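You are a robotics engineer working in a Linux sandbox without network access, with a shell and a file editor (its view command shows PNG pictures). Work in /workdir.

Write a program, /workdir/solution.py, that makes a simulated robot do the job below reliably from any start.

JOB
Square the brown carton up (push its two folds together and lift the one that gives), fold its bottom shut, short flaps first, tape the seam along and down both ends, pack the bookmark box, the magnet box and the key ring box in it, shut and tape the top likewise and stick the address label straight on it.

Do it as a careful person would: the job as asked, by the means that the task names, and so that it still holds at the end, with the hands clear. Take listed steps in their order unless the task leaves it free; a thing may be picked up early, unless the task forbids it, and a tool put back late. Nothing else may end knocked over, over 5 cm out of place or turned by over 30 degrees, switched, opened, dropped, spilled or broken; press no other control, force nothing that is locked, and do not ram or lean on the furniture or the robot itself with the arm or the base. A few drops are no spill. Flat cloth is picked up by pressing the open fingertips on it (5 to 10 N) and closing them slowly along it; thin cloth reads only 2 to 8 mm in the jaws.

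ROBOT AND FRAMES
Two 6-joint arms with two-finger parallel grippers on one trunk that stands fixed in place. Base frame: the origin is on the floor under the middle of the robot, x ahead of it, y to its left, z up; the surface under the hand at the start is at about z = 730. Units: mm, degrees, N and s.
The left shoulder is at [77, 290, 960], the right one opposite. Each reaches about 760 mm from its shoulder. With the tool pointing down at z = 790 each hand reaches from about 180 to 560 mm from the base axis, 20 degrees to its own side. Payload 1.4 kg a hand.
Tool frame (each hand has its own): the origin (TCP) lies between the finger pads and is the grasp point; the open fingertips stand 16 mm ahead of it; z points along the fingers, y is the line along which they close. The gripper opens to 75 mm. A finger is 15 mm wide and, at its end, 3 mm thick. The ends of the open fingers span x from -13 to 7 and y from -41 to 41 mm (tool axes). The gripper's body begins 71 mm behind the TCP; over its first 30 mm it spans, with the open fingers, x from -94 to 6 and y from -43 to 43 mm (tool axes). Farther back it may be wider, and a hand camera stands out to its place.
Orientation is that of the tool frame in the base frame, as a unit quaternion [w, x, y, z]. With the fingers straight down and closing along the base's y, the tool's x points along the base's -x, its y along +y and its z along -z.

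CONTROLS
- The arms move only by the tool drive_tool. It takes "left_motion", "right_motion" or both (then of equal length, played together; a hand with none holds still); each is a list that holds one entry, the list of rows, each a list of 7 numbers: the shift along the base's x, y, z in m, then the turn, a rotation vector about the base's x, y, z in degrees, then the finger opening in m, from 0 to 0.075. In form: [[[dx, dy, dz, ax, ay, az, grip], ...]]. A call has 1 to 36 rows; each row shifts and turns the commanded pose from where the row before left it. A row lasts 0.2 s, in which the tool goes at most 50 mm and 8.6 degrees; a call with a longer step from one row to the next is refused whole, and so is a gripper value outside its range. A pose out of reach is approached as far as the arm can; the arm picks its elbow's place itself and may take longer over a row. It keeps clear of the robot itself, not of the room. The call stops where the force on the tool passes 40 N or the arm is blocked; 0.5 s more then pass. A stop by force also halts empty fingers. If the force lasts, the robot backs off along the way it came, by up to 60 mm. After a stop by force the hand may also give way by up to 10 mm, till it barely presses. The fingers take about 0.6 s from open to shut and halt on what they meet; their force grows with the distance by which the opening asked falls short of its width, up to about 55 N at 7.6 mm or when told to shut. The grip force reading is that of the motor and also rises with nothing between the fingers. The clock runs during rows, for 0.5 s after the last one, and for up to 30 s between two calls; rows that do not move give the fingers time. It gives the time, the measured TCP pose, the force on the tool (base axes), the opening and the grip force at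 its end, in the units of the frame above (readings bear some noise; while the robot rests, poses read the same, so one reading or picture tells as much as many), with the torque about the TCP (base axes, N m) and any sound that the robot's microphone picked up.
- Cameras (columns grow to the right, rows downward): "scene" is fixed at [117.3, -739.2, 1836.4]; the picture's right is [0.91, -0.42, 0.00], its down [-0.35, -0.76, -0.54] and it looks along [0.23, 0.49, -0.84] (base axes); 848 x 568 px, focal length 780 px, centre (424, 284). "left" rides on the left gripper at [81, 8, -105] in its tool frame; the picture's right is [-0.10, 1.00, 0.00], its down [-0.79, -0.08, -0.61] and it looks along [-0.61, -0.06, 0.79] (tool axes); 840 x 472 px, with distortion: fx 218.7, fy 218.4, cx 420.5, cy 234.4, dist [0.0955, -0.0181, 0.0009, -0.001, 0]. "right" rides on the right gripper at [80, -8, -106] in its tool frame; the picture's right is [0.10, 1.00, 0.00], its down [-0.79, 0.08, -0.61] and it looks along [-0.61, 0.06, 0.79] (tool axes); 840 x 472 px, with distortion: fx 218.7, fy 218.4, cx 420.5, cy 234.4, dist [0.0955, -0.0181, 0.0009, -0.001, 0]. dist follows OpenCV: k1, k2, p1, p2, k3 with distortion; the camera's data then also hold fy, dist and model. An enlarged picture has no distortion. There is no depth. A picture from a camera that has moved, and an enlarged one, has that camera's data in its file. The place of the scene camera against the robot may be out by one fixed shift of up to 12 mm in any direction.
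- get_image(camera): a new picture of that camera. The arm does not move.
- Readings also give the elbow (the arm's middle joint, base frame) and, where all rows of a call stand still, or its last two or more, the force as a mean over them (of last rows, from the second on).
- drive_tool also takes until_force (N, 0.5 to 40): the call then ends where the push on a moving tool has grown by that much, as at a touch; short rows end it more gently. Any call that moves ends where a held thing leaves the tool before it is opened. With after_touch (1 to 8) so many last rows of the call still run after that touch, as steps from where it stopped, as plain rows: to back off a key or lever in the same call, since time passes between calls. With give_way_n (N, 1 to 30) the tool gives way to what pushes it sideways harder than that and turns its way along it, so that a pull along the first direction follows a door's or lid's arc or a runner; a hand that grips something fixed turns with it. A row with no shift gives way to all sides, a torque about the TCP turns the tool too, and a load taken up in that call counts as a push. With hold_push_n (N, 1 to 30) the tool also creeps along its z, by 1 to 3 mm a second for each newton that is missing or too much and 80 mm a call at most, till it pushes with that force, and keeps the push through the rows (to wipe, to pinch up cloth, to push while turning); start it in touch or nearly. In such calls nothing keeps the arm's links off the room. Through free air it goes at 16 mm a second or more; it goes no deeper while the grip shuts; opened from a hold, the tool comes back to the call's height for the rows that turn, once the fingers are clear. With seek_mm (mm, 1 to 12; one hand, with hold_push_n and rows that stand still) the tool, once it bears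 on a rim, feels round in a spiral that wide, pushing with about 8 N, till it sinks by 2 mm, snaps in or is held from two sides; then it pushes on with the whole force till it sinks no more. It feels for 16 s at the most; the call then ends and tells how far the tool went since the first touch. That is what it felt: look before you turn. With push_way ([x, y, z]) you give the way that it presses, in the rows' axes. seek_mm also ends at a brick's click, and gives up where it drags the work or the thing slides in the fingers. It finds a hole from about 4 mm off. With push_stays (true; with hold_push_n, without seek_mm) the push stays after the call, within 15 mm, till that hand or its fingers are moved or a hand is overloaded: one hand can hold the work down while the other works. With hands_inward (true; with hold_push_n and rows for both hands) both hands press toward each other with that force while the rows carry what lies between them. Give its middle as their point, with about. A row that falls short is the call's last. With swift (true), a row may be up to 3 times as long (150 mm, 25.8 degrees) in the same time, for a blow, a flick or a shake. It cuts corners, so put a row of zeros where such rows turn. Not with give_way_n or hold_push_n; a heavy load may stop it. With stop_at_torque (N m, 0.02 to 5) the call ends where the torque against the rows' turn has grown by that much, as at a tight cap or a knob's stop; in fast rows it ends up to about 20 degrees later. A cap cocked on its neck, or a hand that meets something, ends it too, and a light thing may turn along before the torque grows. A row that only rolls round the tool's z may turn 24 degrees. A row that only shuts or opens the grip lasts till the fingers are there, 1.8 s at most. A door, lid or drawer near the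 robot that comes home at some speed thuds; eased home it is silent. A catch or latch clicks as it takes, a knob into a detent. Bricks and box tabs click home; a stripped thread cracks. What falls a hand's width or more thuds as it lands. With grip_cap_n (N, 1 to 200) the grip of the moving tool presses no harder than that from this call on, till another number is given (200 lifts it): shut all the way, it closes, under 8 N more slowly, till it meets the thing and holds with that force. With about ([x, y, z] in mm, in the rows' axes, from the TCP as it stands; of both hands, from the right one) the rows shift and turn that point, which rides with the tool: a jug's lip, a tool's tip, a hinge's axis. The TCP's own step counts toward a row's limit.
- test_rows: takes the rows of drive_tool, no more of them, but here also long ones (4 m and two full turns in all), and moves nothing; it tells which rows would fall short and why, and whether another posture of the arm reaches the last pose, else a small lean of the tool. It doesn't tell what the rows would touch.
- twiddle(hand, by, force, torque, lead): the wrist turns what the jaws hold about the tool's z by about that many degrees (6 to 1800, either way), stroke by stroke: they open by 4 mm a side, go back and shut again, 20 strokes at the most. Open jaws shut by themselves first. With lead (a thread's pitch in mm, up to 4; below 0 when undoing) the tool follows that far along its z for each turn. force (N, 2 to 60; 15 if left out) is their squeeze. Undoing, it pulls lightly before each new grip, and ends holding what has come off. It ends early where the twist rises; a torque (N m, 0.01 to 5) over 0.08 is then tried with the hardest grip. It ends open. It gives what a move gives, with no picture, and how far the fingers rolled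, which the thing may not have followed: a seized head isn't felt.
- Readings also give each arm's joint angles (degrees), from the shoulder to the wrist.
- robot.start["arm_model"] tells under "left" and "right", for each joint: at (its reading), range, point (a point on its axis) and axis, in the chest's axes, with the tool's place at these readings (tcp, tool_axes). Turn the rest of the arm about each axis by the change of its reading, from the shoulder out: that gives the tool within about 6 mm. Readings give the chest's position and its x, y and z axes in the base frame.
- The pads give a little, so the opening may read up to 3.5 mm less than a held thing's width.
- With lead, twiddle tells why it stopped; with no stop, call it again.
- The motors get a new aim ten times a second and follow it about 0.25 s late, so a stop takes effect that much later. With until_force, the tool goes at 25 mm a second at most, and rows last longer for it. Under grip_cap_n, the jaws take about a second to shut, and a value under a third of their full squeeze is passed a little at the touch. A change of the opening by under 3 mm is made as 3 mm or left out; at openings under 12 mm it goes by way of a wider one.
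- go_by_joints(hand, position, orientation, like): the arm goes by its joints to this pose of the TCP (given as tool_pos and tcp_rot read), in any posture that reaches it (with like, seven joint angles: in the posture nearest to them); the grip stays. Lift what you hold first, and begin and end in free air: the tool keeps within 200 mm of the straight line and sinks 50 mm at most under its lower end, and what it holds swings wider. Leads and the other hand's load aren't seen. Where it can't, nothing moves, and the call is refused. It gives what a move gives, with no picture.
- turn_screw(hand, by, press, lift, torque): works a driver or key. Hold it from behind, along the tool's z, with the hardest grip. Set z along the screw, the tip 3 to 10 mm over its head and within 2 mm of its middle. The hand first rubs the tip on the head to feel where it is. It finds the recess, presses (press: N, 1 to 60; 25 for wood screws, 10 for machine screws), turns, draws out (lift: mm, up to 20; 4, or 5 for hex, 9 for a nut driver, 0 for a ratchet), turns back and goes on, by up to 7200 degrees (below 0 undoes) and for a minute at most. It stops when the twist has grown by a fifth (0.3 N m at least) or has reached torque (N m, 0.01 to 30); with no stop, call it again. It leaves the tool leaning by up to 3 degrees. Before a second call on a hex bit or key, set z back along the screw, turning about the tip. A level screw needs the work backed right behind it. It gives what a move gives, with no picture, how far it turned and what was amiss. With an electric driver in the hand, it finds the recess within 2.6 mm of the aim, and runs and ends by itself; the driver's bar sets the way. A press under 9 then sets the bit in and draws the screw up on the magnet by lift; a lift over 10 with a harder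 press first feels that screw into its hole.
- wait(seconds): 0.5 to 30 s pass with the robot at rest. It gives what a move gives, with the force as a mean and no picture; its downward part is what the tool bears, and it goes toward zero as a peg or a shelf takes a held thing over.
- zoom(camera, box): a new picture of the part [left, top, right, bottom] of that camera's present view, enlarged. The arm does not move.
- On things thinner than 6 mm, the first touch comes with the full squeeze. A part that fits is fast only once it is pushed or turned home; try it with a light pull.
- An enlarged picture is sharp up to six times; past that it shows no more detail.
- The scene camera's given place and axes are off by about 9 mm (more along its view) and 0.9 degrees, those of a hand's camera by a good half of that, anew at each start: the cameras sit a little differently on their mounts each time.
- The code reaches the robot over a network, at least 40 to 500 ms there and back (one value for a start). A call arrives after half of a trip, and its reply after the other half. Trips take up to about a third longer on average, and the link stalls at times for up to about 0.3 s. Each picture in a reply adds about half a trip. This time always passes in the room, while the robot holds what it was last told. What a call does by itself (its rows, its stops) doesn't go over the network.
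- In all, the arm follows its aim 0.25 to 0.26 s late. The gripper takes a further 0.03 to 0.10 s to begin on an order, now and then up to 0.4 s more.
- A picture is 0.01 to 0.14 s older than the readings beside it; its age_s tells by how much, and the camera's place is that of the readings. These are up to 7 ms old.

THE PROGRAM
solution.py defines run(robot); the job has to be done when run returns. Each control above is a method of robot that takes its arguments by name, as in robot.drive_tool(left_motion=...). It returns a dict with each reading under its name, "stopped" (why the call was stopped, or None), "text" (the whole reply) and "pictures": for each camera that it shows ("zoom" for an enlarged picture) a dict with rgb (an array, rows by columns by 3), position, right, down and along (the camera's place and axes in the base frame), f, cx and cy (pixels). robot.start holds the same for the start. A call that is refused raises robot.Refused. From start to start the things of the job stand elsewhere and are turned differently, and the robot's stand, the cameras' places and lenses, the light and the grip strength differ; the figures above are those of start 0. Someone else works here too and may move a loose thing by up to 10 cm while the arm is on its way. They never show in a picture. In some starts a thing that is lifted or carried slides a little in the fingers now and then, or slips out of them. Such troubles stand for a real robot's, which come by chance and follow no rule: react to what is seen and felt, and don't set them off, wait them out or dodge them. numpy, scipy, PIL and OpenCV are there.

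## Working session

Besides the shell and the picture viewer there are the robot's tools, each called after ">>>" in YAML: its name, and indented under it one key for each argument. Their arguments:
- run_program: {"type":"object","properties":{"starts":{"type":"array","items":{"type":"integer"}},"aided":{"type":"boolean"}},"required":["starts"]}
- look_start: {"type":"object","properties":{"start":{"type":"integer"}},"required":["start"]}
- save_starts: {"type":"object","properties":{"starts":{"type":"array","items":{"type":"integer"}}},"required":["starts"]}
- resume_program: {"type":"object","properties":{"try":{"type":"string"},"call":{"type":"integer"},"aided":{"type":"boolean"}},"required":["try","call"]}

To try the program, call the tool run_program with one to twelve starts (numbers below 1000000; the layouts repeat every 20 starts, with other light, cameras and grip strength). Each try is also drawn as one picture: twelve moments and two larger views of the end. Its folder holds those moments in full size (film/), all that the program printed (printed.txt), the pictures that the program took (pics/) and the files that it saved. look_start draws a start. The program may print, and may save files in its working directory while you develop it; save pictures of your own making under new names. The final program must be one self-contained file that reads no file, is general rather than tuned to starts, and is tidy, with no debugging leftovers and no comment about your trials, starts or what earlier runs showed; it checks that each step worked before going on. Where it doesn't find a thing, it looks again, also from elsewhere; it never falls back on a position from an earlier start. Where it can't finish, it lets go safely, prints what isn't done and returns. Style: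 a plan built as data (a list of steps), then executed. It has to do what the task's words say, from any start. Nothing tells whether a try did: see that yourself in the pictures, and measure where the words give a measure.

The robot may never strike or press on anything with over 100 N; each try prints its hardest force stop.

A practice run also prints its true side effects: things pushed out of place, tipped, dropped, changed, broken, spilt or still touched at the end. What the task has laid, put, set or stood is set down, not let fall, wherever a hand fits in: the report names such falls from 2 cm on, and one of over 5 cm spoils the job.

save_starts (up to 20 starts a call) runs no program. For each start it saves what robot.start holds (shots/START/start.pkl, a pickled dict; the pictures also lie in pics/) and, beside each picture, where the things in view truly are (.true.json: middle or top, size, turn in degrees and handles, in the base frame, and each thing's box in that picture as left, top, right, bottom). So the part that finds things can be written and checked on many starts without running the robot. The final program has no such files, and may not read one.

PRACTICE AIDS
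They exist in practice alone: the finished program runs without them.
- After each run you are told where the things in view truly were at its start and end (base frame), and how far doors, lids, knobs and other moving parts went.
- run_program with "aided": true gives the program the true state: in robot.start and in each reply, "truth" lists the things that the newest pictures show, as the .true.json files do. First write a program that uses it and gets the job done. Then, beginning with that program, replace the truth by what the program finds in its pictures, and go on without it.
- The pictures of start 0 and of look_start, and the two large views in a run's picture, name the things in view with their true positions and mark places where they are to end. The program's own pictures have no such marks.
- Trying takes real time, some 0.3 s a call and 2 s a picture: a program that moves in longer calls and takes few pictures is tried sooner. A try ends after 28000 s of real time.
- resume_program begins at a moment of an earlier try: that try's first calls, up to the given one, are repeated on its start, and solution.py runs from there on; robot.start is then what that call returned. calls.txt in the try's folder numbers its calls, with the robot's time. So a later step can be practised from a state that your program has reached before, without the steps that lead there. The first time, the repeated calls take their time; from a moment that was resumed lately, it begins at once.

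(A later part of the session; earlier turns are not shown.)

View /workdir/w/a.png

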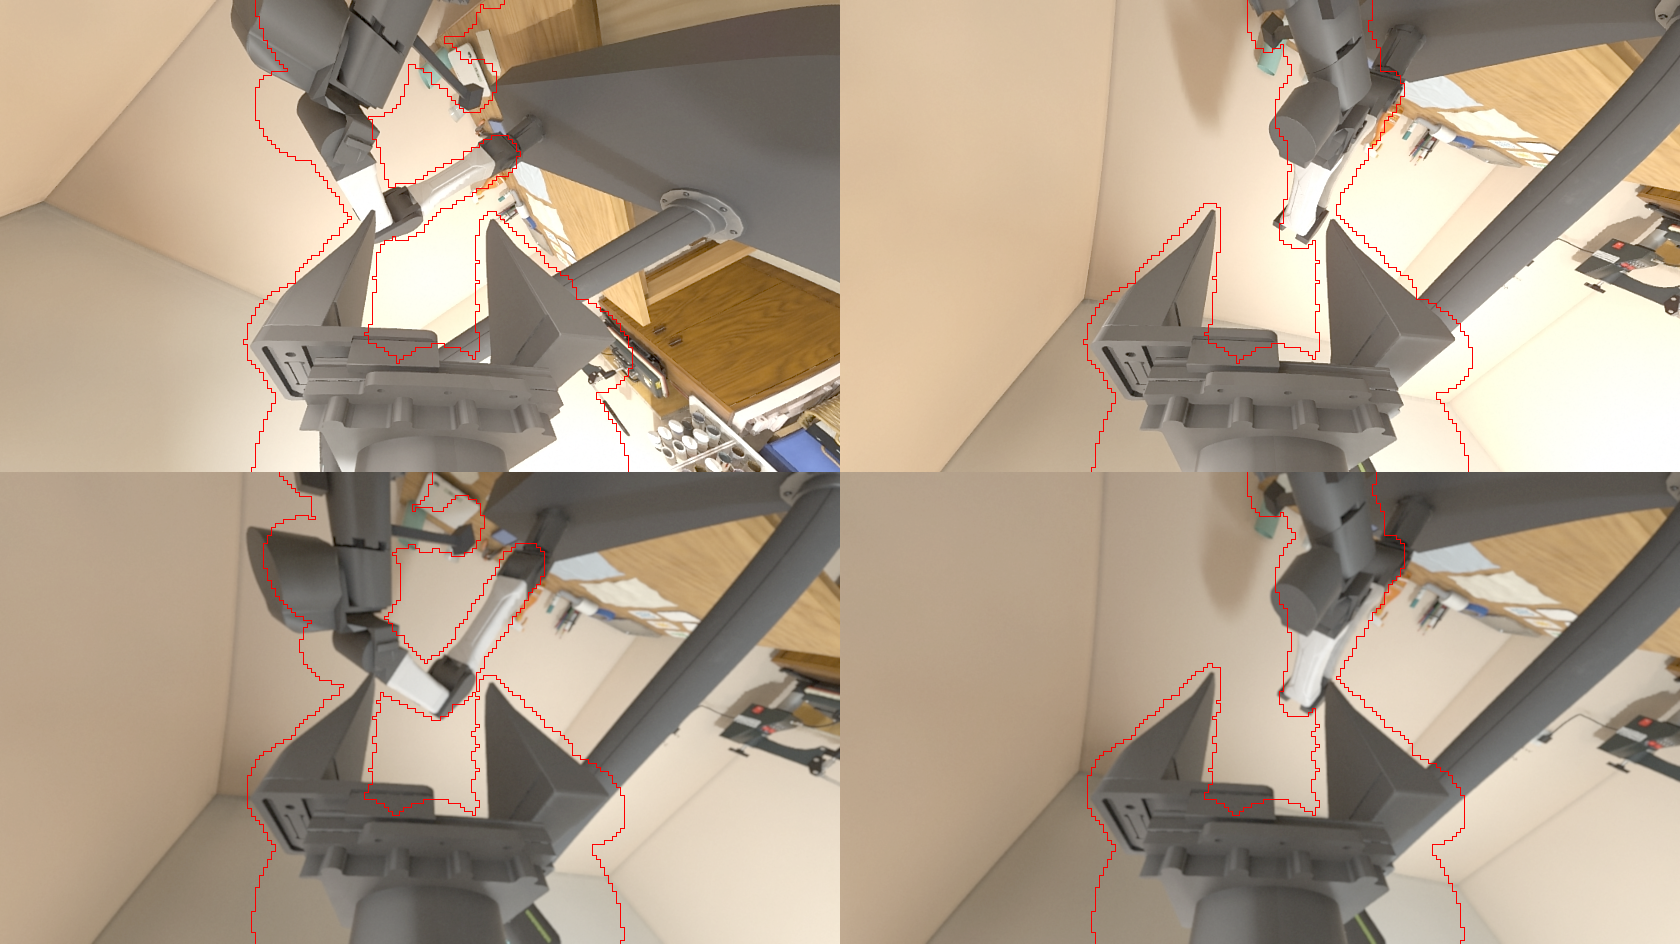

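```bash
cd /workdir/dev; python3 - <<'E'
s=open('/workdir/fin/b_rig.py').read()
s=s.replace('''    arm = [(*wrist, 36), (*(wrist + 48 * motor), 36), (*(forearm_end + 36 * motor), 34), (*elbow, 56)]
    arm += [(*(forearm_end - d * along), 38) for d in range(0, 241, 40)]
''','''    arm = [(*wrist, 35), (*(wrist + 56 * motor), 38), (*((wrist + forearm_end) / 2 + 20 * motor), 32), (*elbow, 58)]
    arm += [(*(forearm_end - d * along), 38 if d in (0, 240) else 34) for d in range(0, 241, 40)]
''').replace("[[-44, 0, -120, 35], [0, 0, -118, 14]","[[-2, y, -68, 12] for y in (-24, 0, 24)]\n                   + [[-44, 0, -122, 34], [0, 0, -118, 14]").replace("(16 - z) * 0.12, z, 1.5 + (16 - z) * 0.12","(16 - z) * 0.13, z, 1.5 + (16 - z) * 0.13")
open('/workdir/fin/b_rig.py','w').write(s)
E
cat > k4.py <<'E'
from off import *
np.set_printoptions(precision=2)
rows={}
for s in(1,4,5,9,12,15,18,19):
    r=f'071_start{s}'; rig=obj(r,'rig'); V=views_of(r,rig,range(24)); T=V[-1].truth
    if s in(5,18):
        for n in('leaflet','label feeder','teal tape gun'): print({k:v for k,v in T.get(n,{}).items() if k!='box'})
    def pts(n,off=(0,0),size=None,z=None):
        if n not in T: return None
        t=T[n]; a,b=np.array(size or t['size'][:2])*.4; g=np.stack(np.meshgrid(np.linspace(-a,a,12),np.linspace(-b,b,8)),-1)+off
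        return at_height(t['centre'],z or t['foot_top_z'][1])+np.concatenate([g,0*g[...,:1]],-1)@rz(t['yaw']).T
    P={n:pts(n) for n in('bookmark box','magnet box','key ring box','address label')}; P['carton']=pts('brown carton',(80,0),(380,260),740)
    P['hub']=pts('teal tape gun',(45,8),(50,50),783); P['roll']=pts('teal tape gun',(89,8),(10,30),783); P['feeder']=pts('label feeder',(50,0),(10,80))
    for h in HANDS:
        W=[v for v in V if v.hand==h]; G=sheet_points(Sheet(vec(520,150,730),vec(0,-10,0),vec(-10,0,0),(80,22)))
        def col(G):
            o=[]
            for v in W:
                im,ok=v.sample(np.log(v.rgb.astype('f4')+8),G); ok&=unit(v.centre-G)[...,2]>.55; o.append(im[ok])
            o=np.vstack(o); return np.c_[o[:,0]-o[:,1],o[:,1]-o[:,2],o[:,1]]
        c=col(G); c=c[c[:,2]>np.percentile(c[:,2],30)]; tb=np.median(c,0); rows.setdefault('ref',[]).append(np.r_[tb,np.percentile(c,25,0)-tb,np.percentile(c,75,0)-tb])
        for n,g in P.items():
            if g is None: continue
            c=col(g)
            if len(c)>30: rows.setdefault(n,[]).append(np.r_[np.median(c,0)-tb,np.percentile(c,25,0)-tb,np.percentile(c,75,0)-tb])
for n,a in rows.items(): a=np.array(a); print(n.ljust(14),len(a),'med',a[:,:3].mean(0),'sd',a[:,:3].std(0),'q1',a[:,3:6].mean(0),'q3',a[:,6:].mean(0))
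r='071_start5'; rig=obj(r,'rig'); V=views_of(r,rig,[23]); v=V[0]; o=[]
for z in(770,783):
    im=v.sample(v.rgb,sheet_points(Sheet(vec(570,-540,z),vec(0,-.5,0),vec(-.5,0,0),(400,700))))[0]; o.append(im)
r='071_start12'; rig=obj(r,'rig'); V=views_of(r,rig,[23,10]); t=V[1].truth.get('teal tape gun') or true_things(12).get('teal tape gun'); print(t,V[1].centre)
Q=rz(t['yaw'])
for z in(775,783):
    v=V[1]; im=v.sample(v.rgb,sheet_points(Sheet(at_height(t['centre'],z)+Q@(175,100,0),Q@(0,-.5,0),Q@(-.5,0,0),(400,700))))[0]; im[::40,::4]=255; im[::4,::40]=255; o.append(im)
save(np.hstack(o))
E
python3 k4.py
```

```text
{'name': 'leaflet', 'centre': [619.0, -269.0, 863.0], 'size': [420.0, 193.0, 265.0], 'yaw': -98.0, 'tilt': 0, 'foot_top_z': [730.0, 995.0]}
{'name': 'label feeder', 'centre': [457.0, 94.0, 767.0], 'size': [120.0, 118.0, 75.0], 'yaw': -87.0, 'tilt': 0, 'foot_top_z': [730.0, 805.0]}
{'name': 'teal tape gun', 'centre': [365.0, -651.0, 759.0], 'size': [307.0, 125.0, 58.0], 'yaw': 3.0, 'tilt': 0, 'foot_top_z': [730.0, 788.0], 'handles': [[273.0, -673.0, 759.0]]}
{'name': 'leaflet', 'centre': [651.0, -356.0, 863.0], 'size': [420.0, 193.0, 265.0], 'yaw': -93.0, 'tilt': 0, 'foot_top_z': [730.0, 995.0]}
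{'name': 'label feeder', 'centre': [578.0, 4.0, 767.0], 'size': [120.0, 118.0, 75.0], 'yaw': -65.0, 'tilt': 0, 'foot_top_z': [730.0, 805.0]}
{'name': 'teal tape gun', 'centre': [368.0, -621.0, 759.0], 'size': [307.0, 125.0, 58.0], 'yaw': 2.0, 'tilt': 0, 'foot_top_z': [730.0, 788.0], 'handles': [[275.0, -641.0, 759.0]]}
ref            16 med [0.19 0.34 4.82] sd [0.03 0.03 0.13] q1 [-0.03 -0.02 -0.1 ] q3 [0.02 0.02 0.14]
bookmark box   16 med [-0.34 -0.05  0.15] sd [0.03 0.03 0.15] q1 [-0.37 -0.07 -0.07] q3 [-0.29  0.01  0.24]
magnet box     16 med [-0.07  0.15  0.21] sd [0.02 0.04 0.12] q1 [-0.1   0.12  0.05] q3 [-0.02  0.23  0.32]
key ring box   16 med [ 0.17 -0.37 -0.06] sd [0.03 0.02 0.09] q1 [ 0.14 -0.4  -0.23] q3 [ 0.21 -0.33  0.06]
address label  15 med [-0.14 -0.25  0.2 ] sd [0.03 0.03 0.14] q1 [-0.15 -0.27 -0.04] q3 [-0.13 -0.24  0.31]
carton         16 med [ 0.03  0.01 -0.16] sd [0.02 0.01 0.09] q1 [ 0.02 -0.01 -0.25] q3 [ 0.05  0.02 -0.07]
feeder         14 med [-0.15 -0.27 -0.57] sd [0.05 0.09 0.49] q1 [-0.17 -0.29 -0.71] q3 [-0.1  -0.19 -0.37]
hub            8 med [-0.63 -0.19 -0.25] sd [0.39 0.17 0.2 ] q1 [-0.74 -0.25 -0.31] q3 [-0.5 -0.1 -0.2]
roll           7 med [ 0.11  0.15 -0.45] sd [0.07 0.14 0.19] q1 [ 0.05  0.07 -0.53] q3 [ 0.15  0.23 -0.32]
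{'name': 'teal tape gun', 'centre': [504.0, -615.0, 759.0], 'size': [307.0, 125.0, 58.0], 'yaw': 3.0, 'tilt': 0, 'foot_top_z': [730.0, 788.0], 'handles': [[412.0, -637.0, 759.0]]} [ 313.55 -469.08 1088.03]
```

View /workdir/w/a.png

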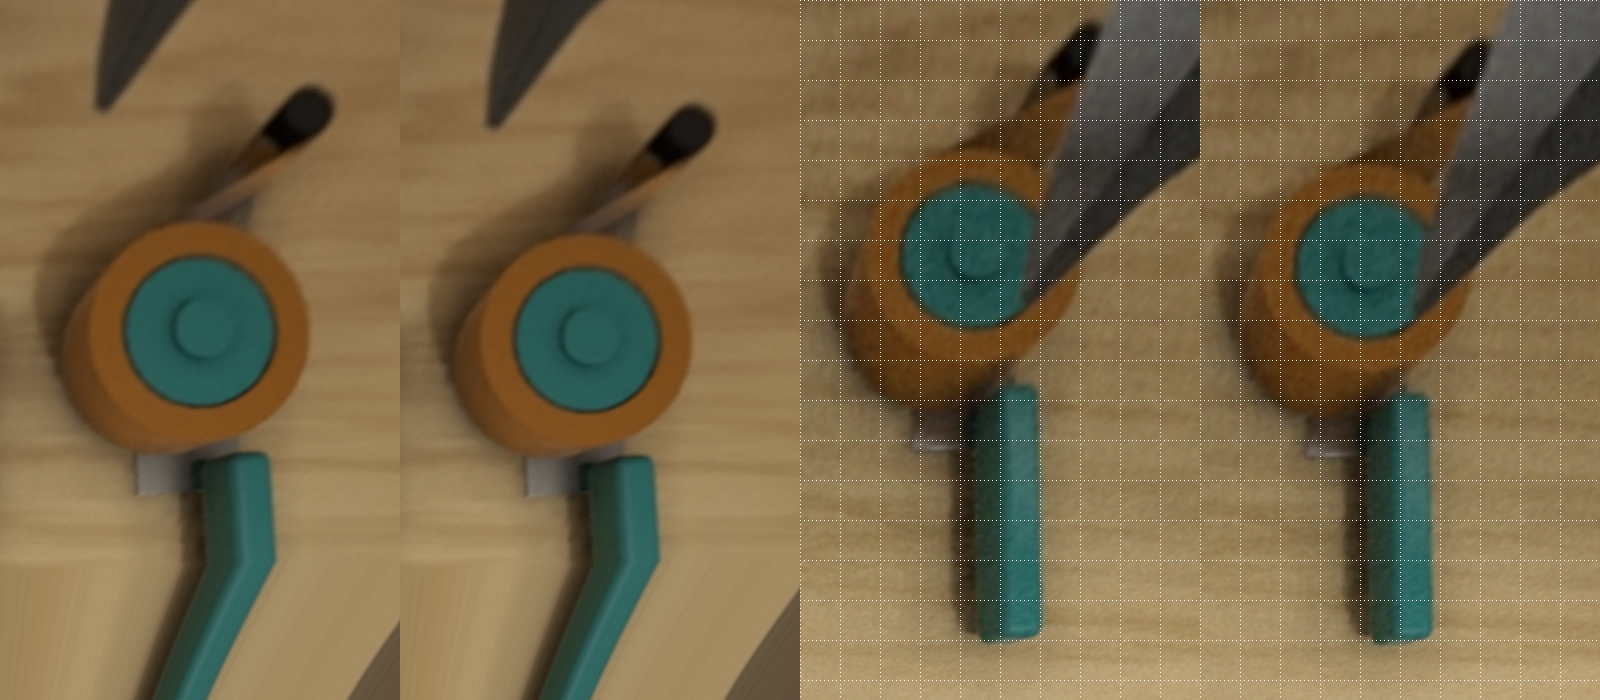

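```bash
cd /workdir/fin; python3 - <<'E'
s=open('c_sight.py').read()
a=s.index('# ---------------------------------------------------------------- looking at things')
open('/tmp/look_part.py','w').write(s[a:])
s=s[:a].rstrip()+'\n'
s=s.replace('''    def rays(self, pixels):''','''    @cached_property
    def colours(self):
        """Logarithms of brightness, of red over green and of green over blue."""
        red, green, blue = cv2.split(np.log(self.rgb.astype("f4") + 8))
        return cv2.merge([cv2.GaussianBlur(layer, (0, 0), blur)
                          for layer, blur in (((red + green + blue) / 3, 0.9), (red - green, 1.4), (green - blue, 1.4))])

    @cached_property
    def slopes(self):
        layers = self.colours * np.float32((1, 2.5, 1.5))
        return cv2.Sobel(layers, -1, 1, 0, scale=1 / 8), cv2.Sobel(layers, -1, 0, 1, scale=1 / 8)

    @cached_property
    def edge_maps(self):
        """At half size, for each of eight directions: how much of an edge lies near each pixel."""
        spread = cv2.getStructuringElement(cv2.MORPH_ELLIPSE, (7, 7))
        maps = (cv2.dilate(edge_strength(*self.slopes, *cos_sin(22.5 * k)), spread) for k in range(8))
        return np.array([cv2.GaussianBlur(image, (0, 0), 2)[::2, ::2] for image in maps])

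    def rays(self, pixels):''')
s=s.replace('''class View:''','''def edge_strength(slope_x, slope_y, cos, sin):
    """From 0 to 1: how clearly the colour changes in one direction, and in that alone."""
    across = np.linalg.norm(slope_x * cos + slope_y * sin, axis=-1)
    along = np.linalg.norm(slope_y * cos - slope_x * sin, axis=-1)
    change = np.maximum(across - along, 0)
    return change / (change + 0.025)


class View:''')
open('c_sight.py','w').write(s)
s=open('a_geometry.py').read().replace("from dataclasses import dataclass, field, replace\n","from dataclasses import dataclass, field, replace\nfrom functools import cached_property\n")
open('a_geometry.py','w').write(s)
E
cat > d_things.py <<'E'


# ---------------------------------------------------------------- the things

def loop(*corners):
    return list(zip(corners, corners[1:] + corners[:1]))


def rectangle(x, y, half_x, half_y, z):
    return loop(*(vec(x + i * half_x, y + j * half_y, z) for i, j in ((1, 1), (1, -1), (-1, -1), (-1, 1))))


def circle(x, y, radius, z, parts=16):
    return loop(*(vec(x, y, z) + radius * rz(360 * k / parts)[:, 0] for k in range(parts)))


def cuboid(x, y, half_x, half_y, low, high):
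    foot, top = rectangle(x, y, half_x, half_y, low), rectangle(x, y, half_x, half_y, high)
    return top + foot + [(a[0], b[0]) for a, b in zip(foot, top)]


@dataclass(frozen=True)
class Thing:
    """Something with a pose, edges to be seen and blocks to be kept clear of."""
    centre: np.ndarray
    rotation: np.ndarray
    spacing = 12

    @property
    def yaw(self):
        return wrap(heading(self.rotation[:, 1]) - 90)

    def at(self, x, y, z):
        return self.centre + self.rotation @ (x, y, z)

    def placed(self, spot, yaw):
        return replace(self, centre=at_height(spot, self.centre[2]), rotation=rz(yaw - self.yaw) @ self.rotation)

    def varied(self, name, amount):
        if name in ("x", "y", "z"):
            return replace(self, centre=self.centre + amount * np.eye(3)["xyz".index(name)])
        if name == "yaw":
            return replace(self, rotation=rz(amount) @ self.rotation)
        return replace(self, rotation=self.rotation @ {"roll": rx, "pitch": ry, "turn": rz}[name](amount))

    def parts(self):
        return []

    def blocks(self):
        return [Block(self.at(*part.centre), self.rotation @ part.rotation, part.half) for part in self.parts()]

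    def screens(self):
        """The blocks that hide what lies behind them."""
        return self.blocks()

    def edges(self):
        return []

    def sharp(self):
        """Which of the edges can be seen as such."""
        return np.ones(len(self.edges()), bool)


@dataclass(frozen=True)
class Unknown(Thing):
    """The space in which anything may stand before the robot has looked."""

    def parts(self):
        return [spanning((100, -900, 600), (1000, 330, 815)), spanning((-400, 330, 600), (1000, 1200, 880)),
                block(vec(490, -220, TABLE_Z) + ry(30) @ (60, 0, 150), ry(30), (60, 330, 160))]


@dataclass(frozen=True)
class Table(Thing):
    """Its origin is the near left corner of its top. Whatever stands beside it is given a wide berth."""
    spacing = 30
    width = 1010

    def parts(self):
        return [spanning((0, -self.width, -40), (900, 0, 0)), spanning((-500, 10, -100), (420, 700, 45)),
                spanning((-500, 160, -100), (900, 900, 130)), spanning((-300, -self.width - 600, -100), (900, -self.width - 90, 130))]

    def screens(self):
        return []

    def edges(self):
        return [(vec(0, 0, 0), vec(520, 0, 0)), (vec(0, 0, 0), vec(0, -self.width, 0))]

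    def overhang(self, points):
        """How far the outermost of the points lies beyond the near or the left edge."""
        local = (np.asarray(points) - self.centre) @ self.rotation
        return max(-local[:, 0].min(), local[:, 1].max())


@dataclass(frozen=True)
class Leaflet(Thing):
    """Its origin is the middle of its lower edge."""
    spacing = 25

    def parts(self):
        return [block(ry(30) @ (5, 0, 153), ry(30), (5, 212, 155)), spanning((60, -210, 0), (195, 210, 90))]

    def edges(self):
        return [(ry(30) @ (0, *a), ry(30) @ (0, *b)) for a, b in loop((210, 3), (210, 303), (-210, 303), (-210, 3))]


@dataclass(frozen=True)
class Feeder(Thing):
    """The label feeder. Its origin is the middle of the label, which sticks out toward -x."""
    loaded: bool = True

    def parts(self):
        return [spanning((-30, -60, -75), (84, 60, -3))]

    def edges(self):
        return rectangle(0, 0, *LABEL_HALF, 0)


@dataclass(frozen=True)
class Box(Thing):
    size: tuple = ()

    def parts(self):
        return [block((0, 0, 0), np.eye(3), vec(*self.size) / 2)]

    def edges(self):
        length, width, height = vec(*self.size) / 2
        return cuboid(0, 0, length, width, -height, height)


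@dataclass(frozen=True)
class Gun(Thing):
    """The tape gun as it lies on its side, with x toward its nose."""
    spacing = 9

    def parts(self):
        roll = [block(GUN_HUB, rz(turn), (52, 22, 29)) for turn in (0, 45, 90, 135)]
        return roll + [block((-82, -17, -3), np.eye(3), (68, 11, 18)), block((118, -36, 0), rz(-35), (44, 16, 29))]

    def screens(self):
        return []

    def edges(self):
        return (circle(*GUN_HUB[:2], 36.5, 25) + circle(*GUN_HUB[:2], 53, 24)
                + rectangle(-83, -17, 64, 10, 12) + circle(*GUN_ROLLER[:2], 11.5, 25, 6))


LABEL_HALF = (57, 38)
GUN_HUB, GUN_ROLLER = vec(45, 8, 0), vec(142, -51, 0)
GUN_BALLS = np.array([[*(GUN_HUB + 27 * rz(turn)[:, 0] + z * UP), 28] for turn in range(0, 360, 60) for z in (-6, 6)]
                     + [[x, y, z, 15] for x, y in ((142, -51), (125, -32), (105, -20)) for z in (-15, 15)]
                     + [[x, -17, 0, 18] for x in range(-135, -10, 25)])

FLAP = 80
SIDES = ("far", "left", "near", "right")


@dataclass(frozen=True)
class Carton(Thing):
    """The carton. Its z points to the end that is worked on, its y to the left along the seam.

    shear is the angle between its walls (90 when square). flaps holds how far the four flaps at
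    that end are folded in, under the same for all those at the other end.
    """
    shear: float = 90.0
    flaps: tuple = (0.0, 0.0, 0.0, 0.0)
    under: float = 0.0
    spacing = 16

    def flap(self, side):
        return self.flaps[SIDES.index(side)]

    def folded(self, **angles):
        return replace(self, flaps=tuple(angles.get(side, angle) for side, angle in zip(SIDES, self.flaps)))

    def varied(self, name, amount):
        if name in SIDES:
            return self.folded(**{name: self.flap(name) + amount})
        if name == "shear":
            return replace(self, shear=self.shear + amount).resting()
        return super().varied(name, amount).resting() if name == "pitch" else super().varied(name, amount)

    def resting(self):
        """The same carton, set down on the table."""
        lowest = (np.reshape(self.edges(), (-1, 3)) @ self.rotation[2]).min()
        return replace(self, centre=at_height(self.centre, TABLE_Z - lowest + 1.7 * (self.under > 45 or self.rotation[2, 2] < 0.5)))

    def turned_about(self):
        """The same carton, seen with its left and right exchanged."""
        return replace(self, rotation=self.rotation @ rz(180), flaps=self.flaps[2:] + self.flaps[:2])

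    def wall(self, side):
        """A wall's middle, its outward normal, the way along it, its half length and half height."""
        c, s = cos_sin(self.shear)
        sign = 1 if side in ("far", "left") else -1
        if side in ("far", "near"):
            return sign * vec(80 * s + 1.7, -80 * c, 0), sign * vec(1, 0, 0), sign * vec(0, 1, 0), 110 + 1.7 * s, 51
        along = vec(-80 * s - 1.7, 80 * c, 0)
        return sign * vec(0, 110 + 1.7 * s, 0), sign * vec(c, s, 0), sign * unit(along), norm(along), 47

    def flap_frame(self, side, angle=None, end=1):
        """The middle of a flap's hinge, and axes: out of the flap, along the hinge, up the flap."""
        middle, out, along, _, height = self.wall(side)
        c, s = cos_sin((self.flap(side) if end > 0 else self.under) if angle is None else angle)
        up = c * end * UP - s * out
        return middle + end * height * UP, np.column_stack([np.cross(along, up), along, up])

    def on_flap(self, side, angle, reach, along=0.0, lift=0.0):
        """A point of a flap folded by that angle: from its hinge, to its left, and off its outer face."""
        hinge, frame = self.flap_frame(side, angle)
        return self.at(*(hinge + frame @ (lift, along, reach)))

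    def parts(self):
        parts = []
        for side in SIDES:
            middle, _, along, half, height = self.wall(side)
            parts.append(block(middle, np.column_stack([np.cross(along, UP), along, UP]), (1.7, half, height)))
            for end in (1, -1):
                hinge, frame = self.flap_frame(side, end=end)
                parts.append(block(hinge + frame[:, 2] * FLAP / 2, frame, (1.7, half - 3.5, FLAP / 2)))
        return parts

    def edges(self):
        edges = []
        for side in SIDES:
            middle, _, along, half, _ = self.wall(side)
            edges.append((middle + half * along - 47 * UP, middle + half * along + 47 * UP))
            for end in (1, -1):
                hinge, frame = self.flap_frame(side, end=end)
                edges += loop(*(hinge + frame @ (0, k * (half - 3.5), reach)
                                for k, reach in ((1, 0), (-1, 0), (-1, FLAP), (1, FLAP))))
        return edges

    def sharp(self):
        sharp = []
        for side, angle in zip(SIDES, self.flaps):
            sharp.append(self.shear > 25 or side in ("left", "right"))
            for bend in (angle, self.under):
                sharp += [bend > 25, True, bend < 88 or side in ("far", "near"), True]
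            sharp[-9] = sharp[-9] or False
        return np.array(sharp)
E
python3 - <<'E'
s=open('/workdir/fin/d_things.py').read()
s=s.replace('''sharp.append(self.shear > 25 or side in ("left", "right"))''','''sharp.append(self.shear > 25 or side in ("left", "right"))''').replace("            sharp[-9] = sharp[-9] or False\n","")
open('/workdir/fin/d_things.py','w').write(s)
E
cat > e_find.py <<'E'


# ---------------------------------------------------------------- finding things in views

Fit = namedtuple("Fit", "thing match seen")
Fit.__doc__ = "A fitted thing, the share of its visible edges that the views bear out, and their length (mm)."


def edge_samples(thing, spacing=None):
    """For points along the thing's sharp edges: which edge each lies on, and how far along it."""
    edges = np.array(thing.edges())
    counts = np.maximum(1, np.round(np.linalg.norm(edges[:, 1] - edges[:, 0], axis=1) / (spacing or thing.spacing)))
    counts = counts.astype(int) * thing.sharp()
    return np.repeat(np.arange(len(edges)), counts), np.concatenate([(np.arange(n) + 0.5) / max(n, 1) for n in counts])


def edge_points(thing, samples):
    edges = np.array(thing.edges())[samples[0]] @ thing.rotation.T + thing.centre
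    return edges[:, 0] + (edges[:, 1] - edges[:, 0]) * samples[1][:, None], unit(edges[:, 1] - edges[:, 0])


def hidden(eye, points, blocks):
    """Which points lie behind one of the blocks."""
    if not blocks:
        return np.zeros(len(points), bool)
    solids = stacked(blocks)
    start = (eye - solids.centre)[:, None] @ solids.rotation
    way = unit(points - eye) @ solids.rotation + 1e-9
    half = np.maximum(solids.half - 1.5, 0.1)[:, None]
    a, b = (-half - start) / way, (half - start) / way
    entry, leave = np.minimum(a, b).max(-1), np.maximum(a, b).min(-1)
    return ((entry < leave) & (entry > 0) & (entry < np.linalg.norm(points - eye, axis=1) - 2.5)).any(0)


def in_picture(view, points, tangents):
    """Pixels of edge points, the edges' normals there, and pixels per mm along them."""
    pixels = view.pixels(points)
    along = view.pixels(points + tangents) - pixels + 1e-9
    return pixels, unit(along)[:, ::-1] * (1, -1), np.linalg.norm(along, axis=1)


def rough_fits(thing, views, others, spans, keep=4):
    """Tries all poses and shapes within the spans, coarsely. Gives the best few that differ."""
    def steps(name, step):
        return step * np.arange(-(spans.get(name, 0) // step), spans.get(name, 0) // step + 1)

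    size = np.linalg.norm(np.reshape(thing.edges(), (-1, 3)), axis=1).max()
    shifts = np.array([(x, y, 0) for x in steps("x", 7) for y in steps("y", 7)], "f4")
    names = [name for name in spans if name not in ("x", "y")]
    results = []
    for amounts in itertools.product(*(steps(name, min(6, 600 / size) if name == "yaw" else 6) for name in names)):
        shape = thing
        for name, amount in zip(names, amounts):
            shape = shape.varied(name, amount)
        points, tangents = edge_points(shape, edge_samples(shape, 1.6 * shape.spacing))
        screens, score = shape.screens(), np.zeros(len(shifts))
        for view in views:
            plain = ~hidden(view.centre, points, screens + (others if len(shifts) < 200 else []))
            normals = in_picture(view, points[plain], tangents[plain])[1]
            directions = np.round(np.degrees(np.arctan2(normals[:, 1], normals[:, 0])) / 22.5).astype(int) % 8
            moved = points[plain].astype("f4") + shifts[:, None]
            pixels = view.pixels(moved)
            shown = view.shows(moved, pixels)
            cell = np.where(shown[..., None], pixels / 2 + 0.5, 0).astype(int)
            score += ((view.edge_maps[directions, cell[..., 1], cell[..., 0]] - 0.4) * shown).sum(1)
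        results += [(score[i], replace(shape, centre=shape.centre + shifts[i])) for i in np.argsort(-score)[:12]]
    chosen, samples = [], edge_samples(thing, 4 * thing.spacing)
    for _, shape in sorted(results, key=lambda result: -result[0]):
        points = edge_points(shape, samples)[0]
        if all(np.linalg.norm(points - other, axis=1).max() > 17 for _, other in chosen):
            chosen.append((shape, points))
            if len(chosen) == keep:
                break
    return [shape for shape, _ in chosen]


def edge_offsets(view, pixels, normals, reach):
    """How far along its normal the best edge lies from each pixel, and how strong that is."""
    offsets = np.arange(-reach - 0.5, reach + 0.51, 0.5)
    grid = (pixels[:, None] + offsets[:, None] * normals[:, None]).astype("f4")
    sideways_ = (1.5 * normals[:, None, ::-1] * (1, -1)).astype("f4")
    slopes = (sum(cv2.remap(image, grid + k * sideways_, None, cv2.INTER_LINEAR) for k in (-1, 0, 1)) / 3
              for image in view.slopes)
    strength = edge_strength(*slopes, normals[:, None, :1], normals[:, None, 1:])
    peaks = (strength[:, 1:-1] >= strength[:, :-2]) & (strength[:, 1:-1] >= strength[:, 2:])
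    strength = strength[:, 1:-1] * peaks
    pick = (strength * np.exp(-(offsets[1:-1] / reach) ** 2 / 2)).argmax(1)
    return offsets[1:-1][pick], strength[np.arange(len(pick)), pick]


def refine(thing, views, others, names, reaches=(7, 6, 5, 4, 3, 3, 2.5, 2, 2)):
    """Draws the thing's edges onto those in the views, by varying the named values."""
    match = seen = 0
    for reach in reaches:
        samples = edge_samples(thing)
        points, tangents = edge_points(thing, samples)
        moved = [edge_points(thing.varied(name, 0.1), samples)[0] for name in names]
        screens, rows, found = thing.screens() + others, [], []
        for view in views:
            pixels, normals, scale = in_picture(view, points, tangents)
            use = view.shows(points, pixels) & (scale > 0.15) & ~hidden(view.centre, points, screens)
            if use.any():
                slopes = [((view.pixels(p[use]) - pixels[use]) * normals[use]).sum(1) / 0.1 for p in moved]
                rows.append(np.reshape(slopes, (len(names), use.sum())).T)
                found.append(edge_offsets(view, pixels[use], normals[use], reach))
        if not rows:
            return Fit(thing, 0, 0)
        rows, (offset, strength) = np.vstack(rows), np.hstack(found)
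        change = np.zeros(len(names))
        for _ in range(4):
            weight = strength ** 2 / (1 + ((offset - rows @ change) / (0.4 * reach)) ** 2)
            change = np.linalg.solve(rows.T @ (rows * weight[:, None]) + 0.05 * np.eye(len(names)), rows.T @ (weight * offset))
        for name, amount in zip(names, change):
            thing = thing.varied(name, amount)
        match, seen = float(np.mean(np.minimum(strength / 0.45, 1) ** 2)), len(offset) * thing.spacing
    return Fit(thing, match, seen)


def locate(thing, views, others, spans, free=()):
    """The best fit of a thing within the spans; the values named in free are only refined."""
    names = [*spans, *free]
    fits = [refine(rough, views, others, names) for rough in rough_fits(thing, views, others, spans)]
    return max(fits, key=lambda fit: (fit.match - 0.3) * fit.seen)


def colours_from_above(views, sheet):
    """Each view's colours on a level sheet, and where it looks down on that steeply enough."""
    points = sheet_points(sheet)
    for view in views:
        colours, valid = view.sample(view.colours, points)
        valid &= unit(view.centre - points)[..., 2] > 0.5
        valid &= ~hidden(view.centre, points.reshape(-1, 3), ROBOT_BODY).reshape(valid.shape)
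        yield view, colours, valid


def table_tints(views):
    """For each camera: how it renders the colour of the table."""
    sheet, tints = from_above(TABLE_Z, 10, 520, 310, 150, -650), {}
    for hand in HANDS:
        colours = np.vstack([c[valid] for view, c, valid in colours_from_above(views, sheet) if view.hand == hand])
        tints[hand] = np.median(colours[colours[:, 0] > np.median(colours[:, 0])], 0)
    return tints


def coloured(hue):
    """A test for one colour, given as its difference from the table's."""
    def likeness(colours):
        return np.clip(2 - 2.5 * np.linalg.norm(colours[..., 1:] - hue, axis=-1) / norm(hue), 0, 1)
    return likeness


def white_on_dark(colours):
    return np.clip(colours[..., 0] + 0.6, -0.7, 0.7) * coloured(vec(-0.14, -0.26))(colours)


def spot(views, tints, z, likeness, shapes, yaws, near=None, step=3):
    """Where shapes (outline and weight, the later ones on top) best cover a colour, seen from above."""
    sheet = from_above(z, step)
    total = count = 0
    for view, colours, valid in colours_from_above(views, sheet):
        total, count = total + likeness(colours - tints[view.hand]) * valid, count + valid
    image, points = (total / np.maximum(count, 1)).astype("f4"), sheet_points(sheet)
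    allowed = True if near is None else np.linalg.norm(points[..., :2] - near[:2], axis=-1) < 170
    radius = int(max(np.linalg.norm(np.array(outline)[:, 0, :2], axis=1).max() for outline, _ in shapes) / step) + 2

    def answer(yaw):
        kernel = np.zeros((2 * radius + 1,) * 2, "f4")
        for outline, weight in shapes:
            corners = radius - (np.array(outline)[:, 0] @ rz(yaw).T)[:, 1::-1] / step
            cv2.fillPoly(kernel, [np.round(corners * 8).astype("i4")], weight, shift=3)
        cover = cv2.filter2D(image, -1, kernel / kernel[kernel > 0].sum(), borderType=cv2.BORDER_CONSTANT) * allowed
        return float(cover.max()), points.reshape(-1, 3)[cover.argmax()], yaw

    return max(map(answer, yaws), key=lambda result: result[0])


BOXES = {"bookmark box": ((160, 42, 24), vec(-0.34, -0.05)),
         "magnet box": ((110, 55, 32), vec(-0.06, 0.17)),
         "key ring box": ((85, 52, 28), vec(0.18, -0.37))}
TEAL = vec(-0.8, -0.25)
NEARBY = {"x": 7, "y": 7, "yaw": 6}


def find_box(name, views, tints, others, near=None, floor=TABLE_Z):
    size, hue = BOXES[name]
    shapes = [(rectangle(0, 0, size[0] / 2 + 12, size[1] / 2 + 12, 0), -0.5), (rectangle(0, 0, size[0] / 2, size[1] / 2, 0), 1)]
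    cover, place, yaw = spot(views, tints, floor + 0.7 * size[2], coloured(hue), shapes, range(-90, 90, 6), near)
    box = Box(at_height(place, floor + size[2] / 2), rz(yaw), size)
    return locate(box, views, others, NEARBY) if cover > 0.2 else Fit(box, 0, 0)


def find_gun(views, tints, others, near=None):
    shapes = [(circle(*GUN_HUB[:2], 50, 0), -1), (circle(*GUN_HUB[:2], 36, 0), 1), (rectangle(-83, -17, 64, 13, 0), 1)]
    cover, place, yaw = spot(views, tints, TABLE_Z + 50, coloured(TEAL), shapes, range(-180, 180, 5), near)
    gun = Gun(at_height(place, TABLE_Z + 29), rz(yaw))
    return locate(gun, views, others, {"x": 14, "y": 14, "yaw": 8}) if cover > 0.2 else Fit(gun, 0, 0)


def find_feeder(views, tints, others, near=None):
    shapes = [(rectangle(25, 0, 59, 60, 0), -1.5), (rectangle(0, 0, *LABEL_HALF, 0), 1)]
    cover, place, yaw = spot(views, tints, TABLE_Z + 75, white_on_dark, shapes, range(-80, 81, 5), near)
    feeder = Feeder(place, rz(yaw))
    return locate(feeder, views, others, NEARBY) if cover > 0.2 else Fit(feeder, 0, 0)


def find_leaflet(views, face):
    """Fits the leaflet's outline, starting from points on its face."""
    middle = np.median(face, 0)
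    normal = np.linalg.svd(face - face.mean(0), full_matrices=False)[2][2]
    rotation = rz(wrap(heading(normal), 0, 180))
    foot = middle - rotation @ ry(30)[:, 2] * (middle[2] - TABLE_Z) / cos_sin(30)[0]
    options = [Leaflet(foot + rotation @ (0, shift, 0), rotation) for shift in range(-140, 141, 8)]
    fits = [refine(leaflet, views, ROBOT_BODY, (), (4,)) for leaflet in options]
    return refine(max(fits, key=lambda fit: fit.match).thing, views, ROBOT_BODY, ("x", "y", "yaw"))


def find_table(views, others):
    return locate(Table(vec(220, 250, TABLE_Z), np.eye(3)), views, others, {"x": 130, "y": 110, "yaw": 3})


def find_flat_carton(views, others, near=None):
    carton = Carton(vec(400, -240, 0) if near is None else near.centre, rz(0 if near is None else near.yaw) @ ry(-90), 2.0).resting()
    return locate(carton, views, others, {"x": 170, "y": 190, "yaw": 50} if near is None else {"x": 42, "y": 42, "yaw": 12})
E
cat > /workdir/dev/k5.py <<'E'
from off import *
import time
def draw(v,things,others=()):
    im=(255*(v.rgb/255.)**.8).astype('u1')
    for t in things:
        P,_=edge_points(t,edge_samples(t,6)); ok=v.shows(P)&~hidden(v.centre,P,t.screens()+list(others))
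        for x,y in v.pixels(P[ok]): cv2.circle(im,(int(round(x)),int(round(y))),0,(0,0,255),1)
    return im
if __name__=='__main__':
  o=[]
  for s in map(int,sys.argv[1:]):
    r=f'071_start{s}'; rig=obj(r,'rig'); V=views_of(r,rig,range(24)); T=V[-1].truth; t0=time.time(); tints=table_tints(V); S=V[9:12]+V[21:24]; line=f'{s}:'; things=[]
    def rep(n,f,c,yaw,per=180):
        global line; things.append(f.thing); line+=f' | {n[:4]} {(f.thing.centre-c)[:2]} {wrap(f.thing.yaw-yaw,0,per):.1f} m{f.match:.2f} {f.seen}'
    for n in BOXES: rep(n,find_box(n,S,tints,ROBOT_BODY),T[n]['centre'],T[n]['yaw'])
    g=T.get('teal tape gun') or true_things(s).get('teal tape gun'); rep('gun',find_gun(S,tints,ROBOT_BODY),g['centre'],g['yaw'],360)
    g=T['address label']; rep('label',find_feeder(S,tints,ROBOT_BODY),g['centre'],g['yaw']+90)
    others=ROBOT_BODY+[b for t in things for b in t.blocks()]; g=T['inside']; t1=time.time()
    rep('cart',find_flat_carton(S,others),vec(*g['top'])+rz(g['yaw']+90)@(45,-80,0),g['yaw']+90); t2=time.time()
    rep('table',find_table(V[::2],others),0,0); print(line,f'{t1-t0:.0f} {t2-t1:.0f} {time.time()-t2:.0f}s')
    o+=[draw(V[k],things,ROBOT_BODY) for k in(11,23)]
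  save(tile(o[:6],2))
E
cd /workdir/dev; (python3 k5.py 12 15 18 19 > /tmp/o2 2>&1 &) ; python3 k5.py 1 4 5 9; sleep 15; cat /tmp/o2
```

```text
1: | book [ 6.6 -4.8] -0.7 m0.95 1908 | magn [ 6.  -5.3] -0.8 m0.92 2244 | key  [ 5.9 -3.6] 1.1 m0.96 1068 | gun [-8.8 -4.1] 1.3 m0.82 2439 | labe [ 6.8 -5.5] -0.9 m0.89 1140 | cart [ 3.4 -4.9] -0.3 m0.90 6752 | tabl [111.2 256.7] -0.7 m0.84 1890 4 7 2s
4: | book [-10.5   5.8] 1.2 m0.85 2124 | magn [-8.8 10. ] 2.2 m0.98 2244 | key  [-5.1  5.6] 1.6 m0.92 1620 | gun [4.6 9.2] 4.2 m0.86 2286 | labe [-10.4  14.1] 2.3 m0.91 1368 | cart [-0.5 11.3] 0.9 m0.92 7104 | tabl [137.4 212.2] 1.4 m1.00 2310 4 7 2s
5: | book [-5.8  2. ] 0.7 m0.94 2136 | magn [-5.6  0.9] 1.1 m0.98 2424 | key  [-6.7  1.1] 0.1 m0.92 1692 | gun [-9.1  6.1] 2.0 m0.87 2358 | labe [-6.7  3.2] 1.5 m0.99 1068 | cart [-7.   6.3] -1.3 m0.81 6624 | tabl [143.7 210.6] 0.2 m0.95 2820 4 7 2s
9: | book [-2.9  1.7] 0.6 m0.88 2388 | magn [-3.9  1.2] -1.4 m0.82 2436 | key  [-3.6  2.9] -0.4 m0.89 1608 | gun [-13.3   4.5] 1.0 m0.74 2484 | labe [-7.9  3.3] 0.7 m0.78 1440 | cart [-6.   3.3] -0.3 m0.85 7488 | tabl [148.1 210.9] -0.3 m0.98 2430 3 7 2s
12: | book [1.4 4.5] 1.0 m0.87 2700 | magn [-2.1  9.4] 2.1 m0.72 2856 | key  [-2.8  6.9] 0.6 m0.92 1056 | gun [-3.7 22.9] 4.0 m0.75 2556 | labe [-10.9  14.8] 0.3 m0.71 1968 | cart [4.6 5.6] 0.6 m0.81 8048 | tabl [301.9 211.9] 0.6 m0.83 4680 4 7 2s
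15: | book [  4.6 -17. ] -0.7 m0.85 1992 | magn [ -9.  -35.7] 1.9 m0.54 2520 | key  [ -0.5 -16.5] -3.0 m0.94 1692 | gun [-36.4 -19.2] -0.6 m0.88 2250 | labe [ -2.3 -27.5] -3.3 m0.90 2112 | cart [-14.  -16.6] -2.3 m0.91 8400 | tabl [306.8 197.1] -2.3 m0.89 4350 4 7 2s
18: | book [-2.6 -4.6] -2.6 m0.97 1752 | magn [-8.7 -9.4] -2.9 m0.86 2616 | key  [-9.1 -3.9] -2.1 m0.96 1644 | gun [-34.4  -5.5] 0.6 m0.87 2529 | labe [-11.8 -12.9] -1.8 m0.78 1704 | cart [-18.8  -5.8] -2.5 m0.89 6896 | tabl [149.8 208.7] -1.9 m0.96 2430 4 7 2s
19: | book [  8.7 -10.6] -0.7 m0.97 1800 | magn [ 4.4 -7.5] -0.6 m0.87 2028 | key  [ 7.3 -6.8] -1.3 m0.95 1824 | gun [-20.   -5.2] -0.5 m0.75 2061 | labe [  3.  -12.6] -1.7 m0.90 1440 | cart [-0.5 -5.9] -1.5 m0.95 9728 | tabl [310.8 303.4] -1.0 m0.90 4230 4 7 2s
```

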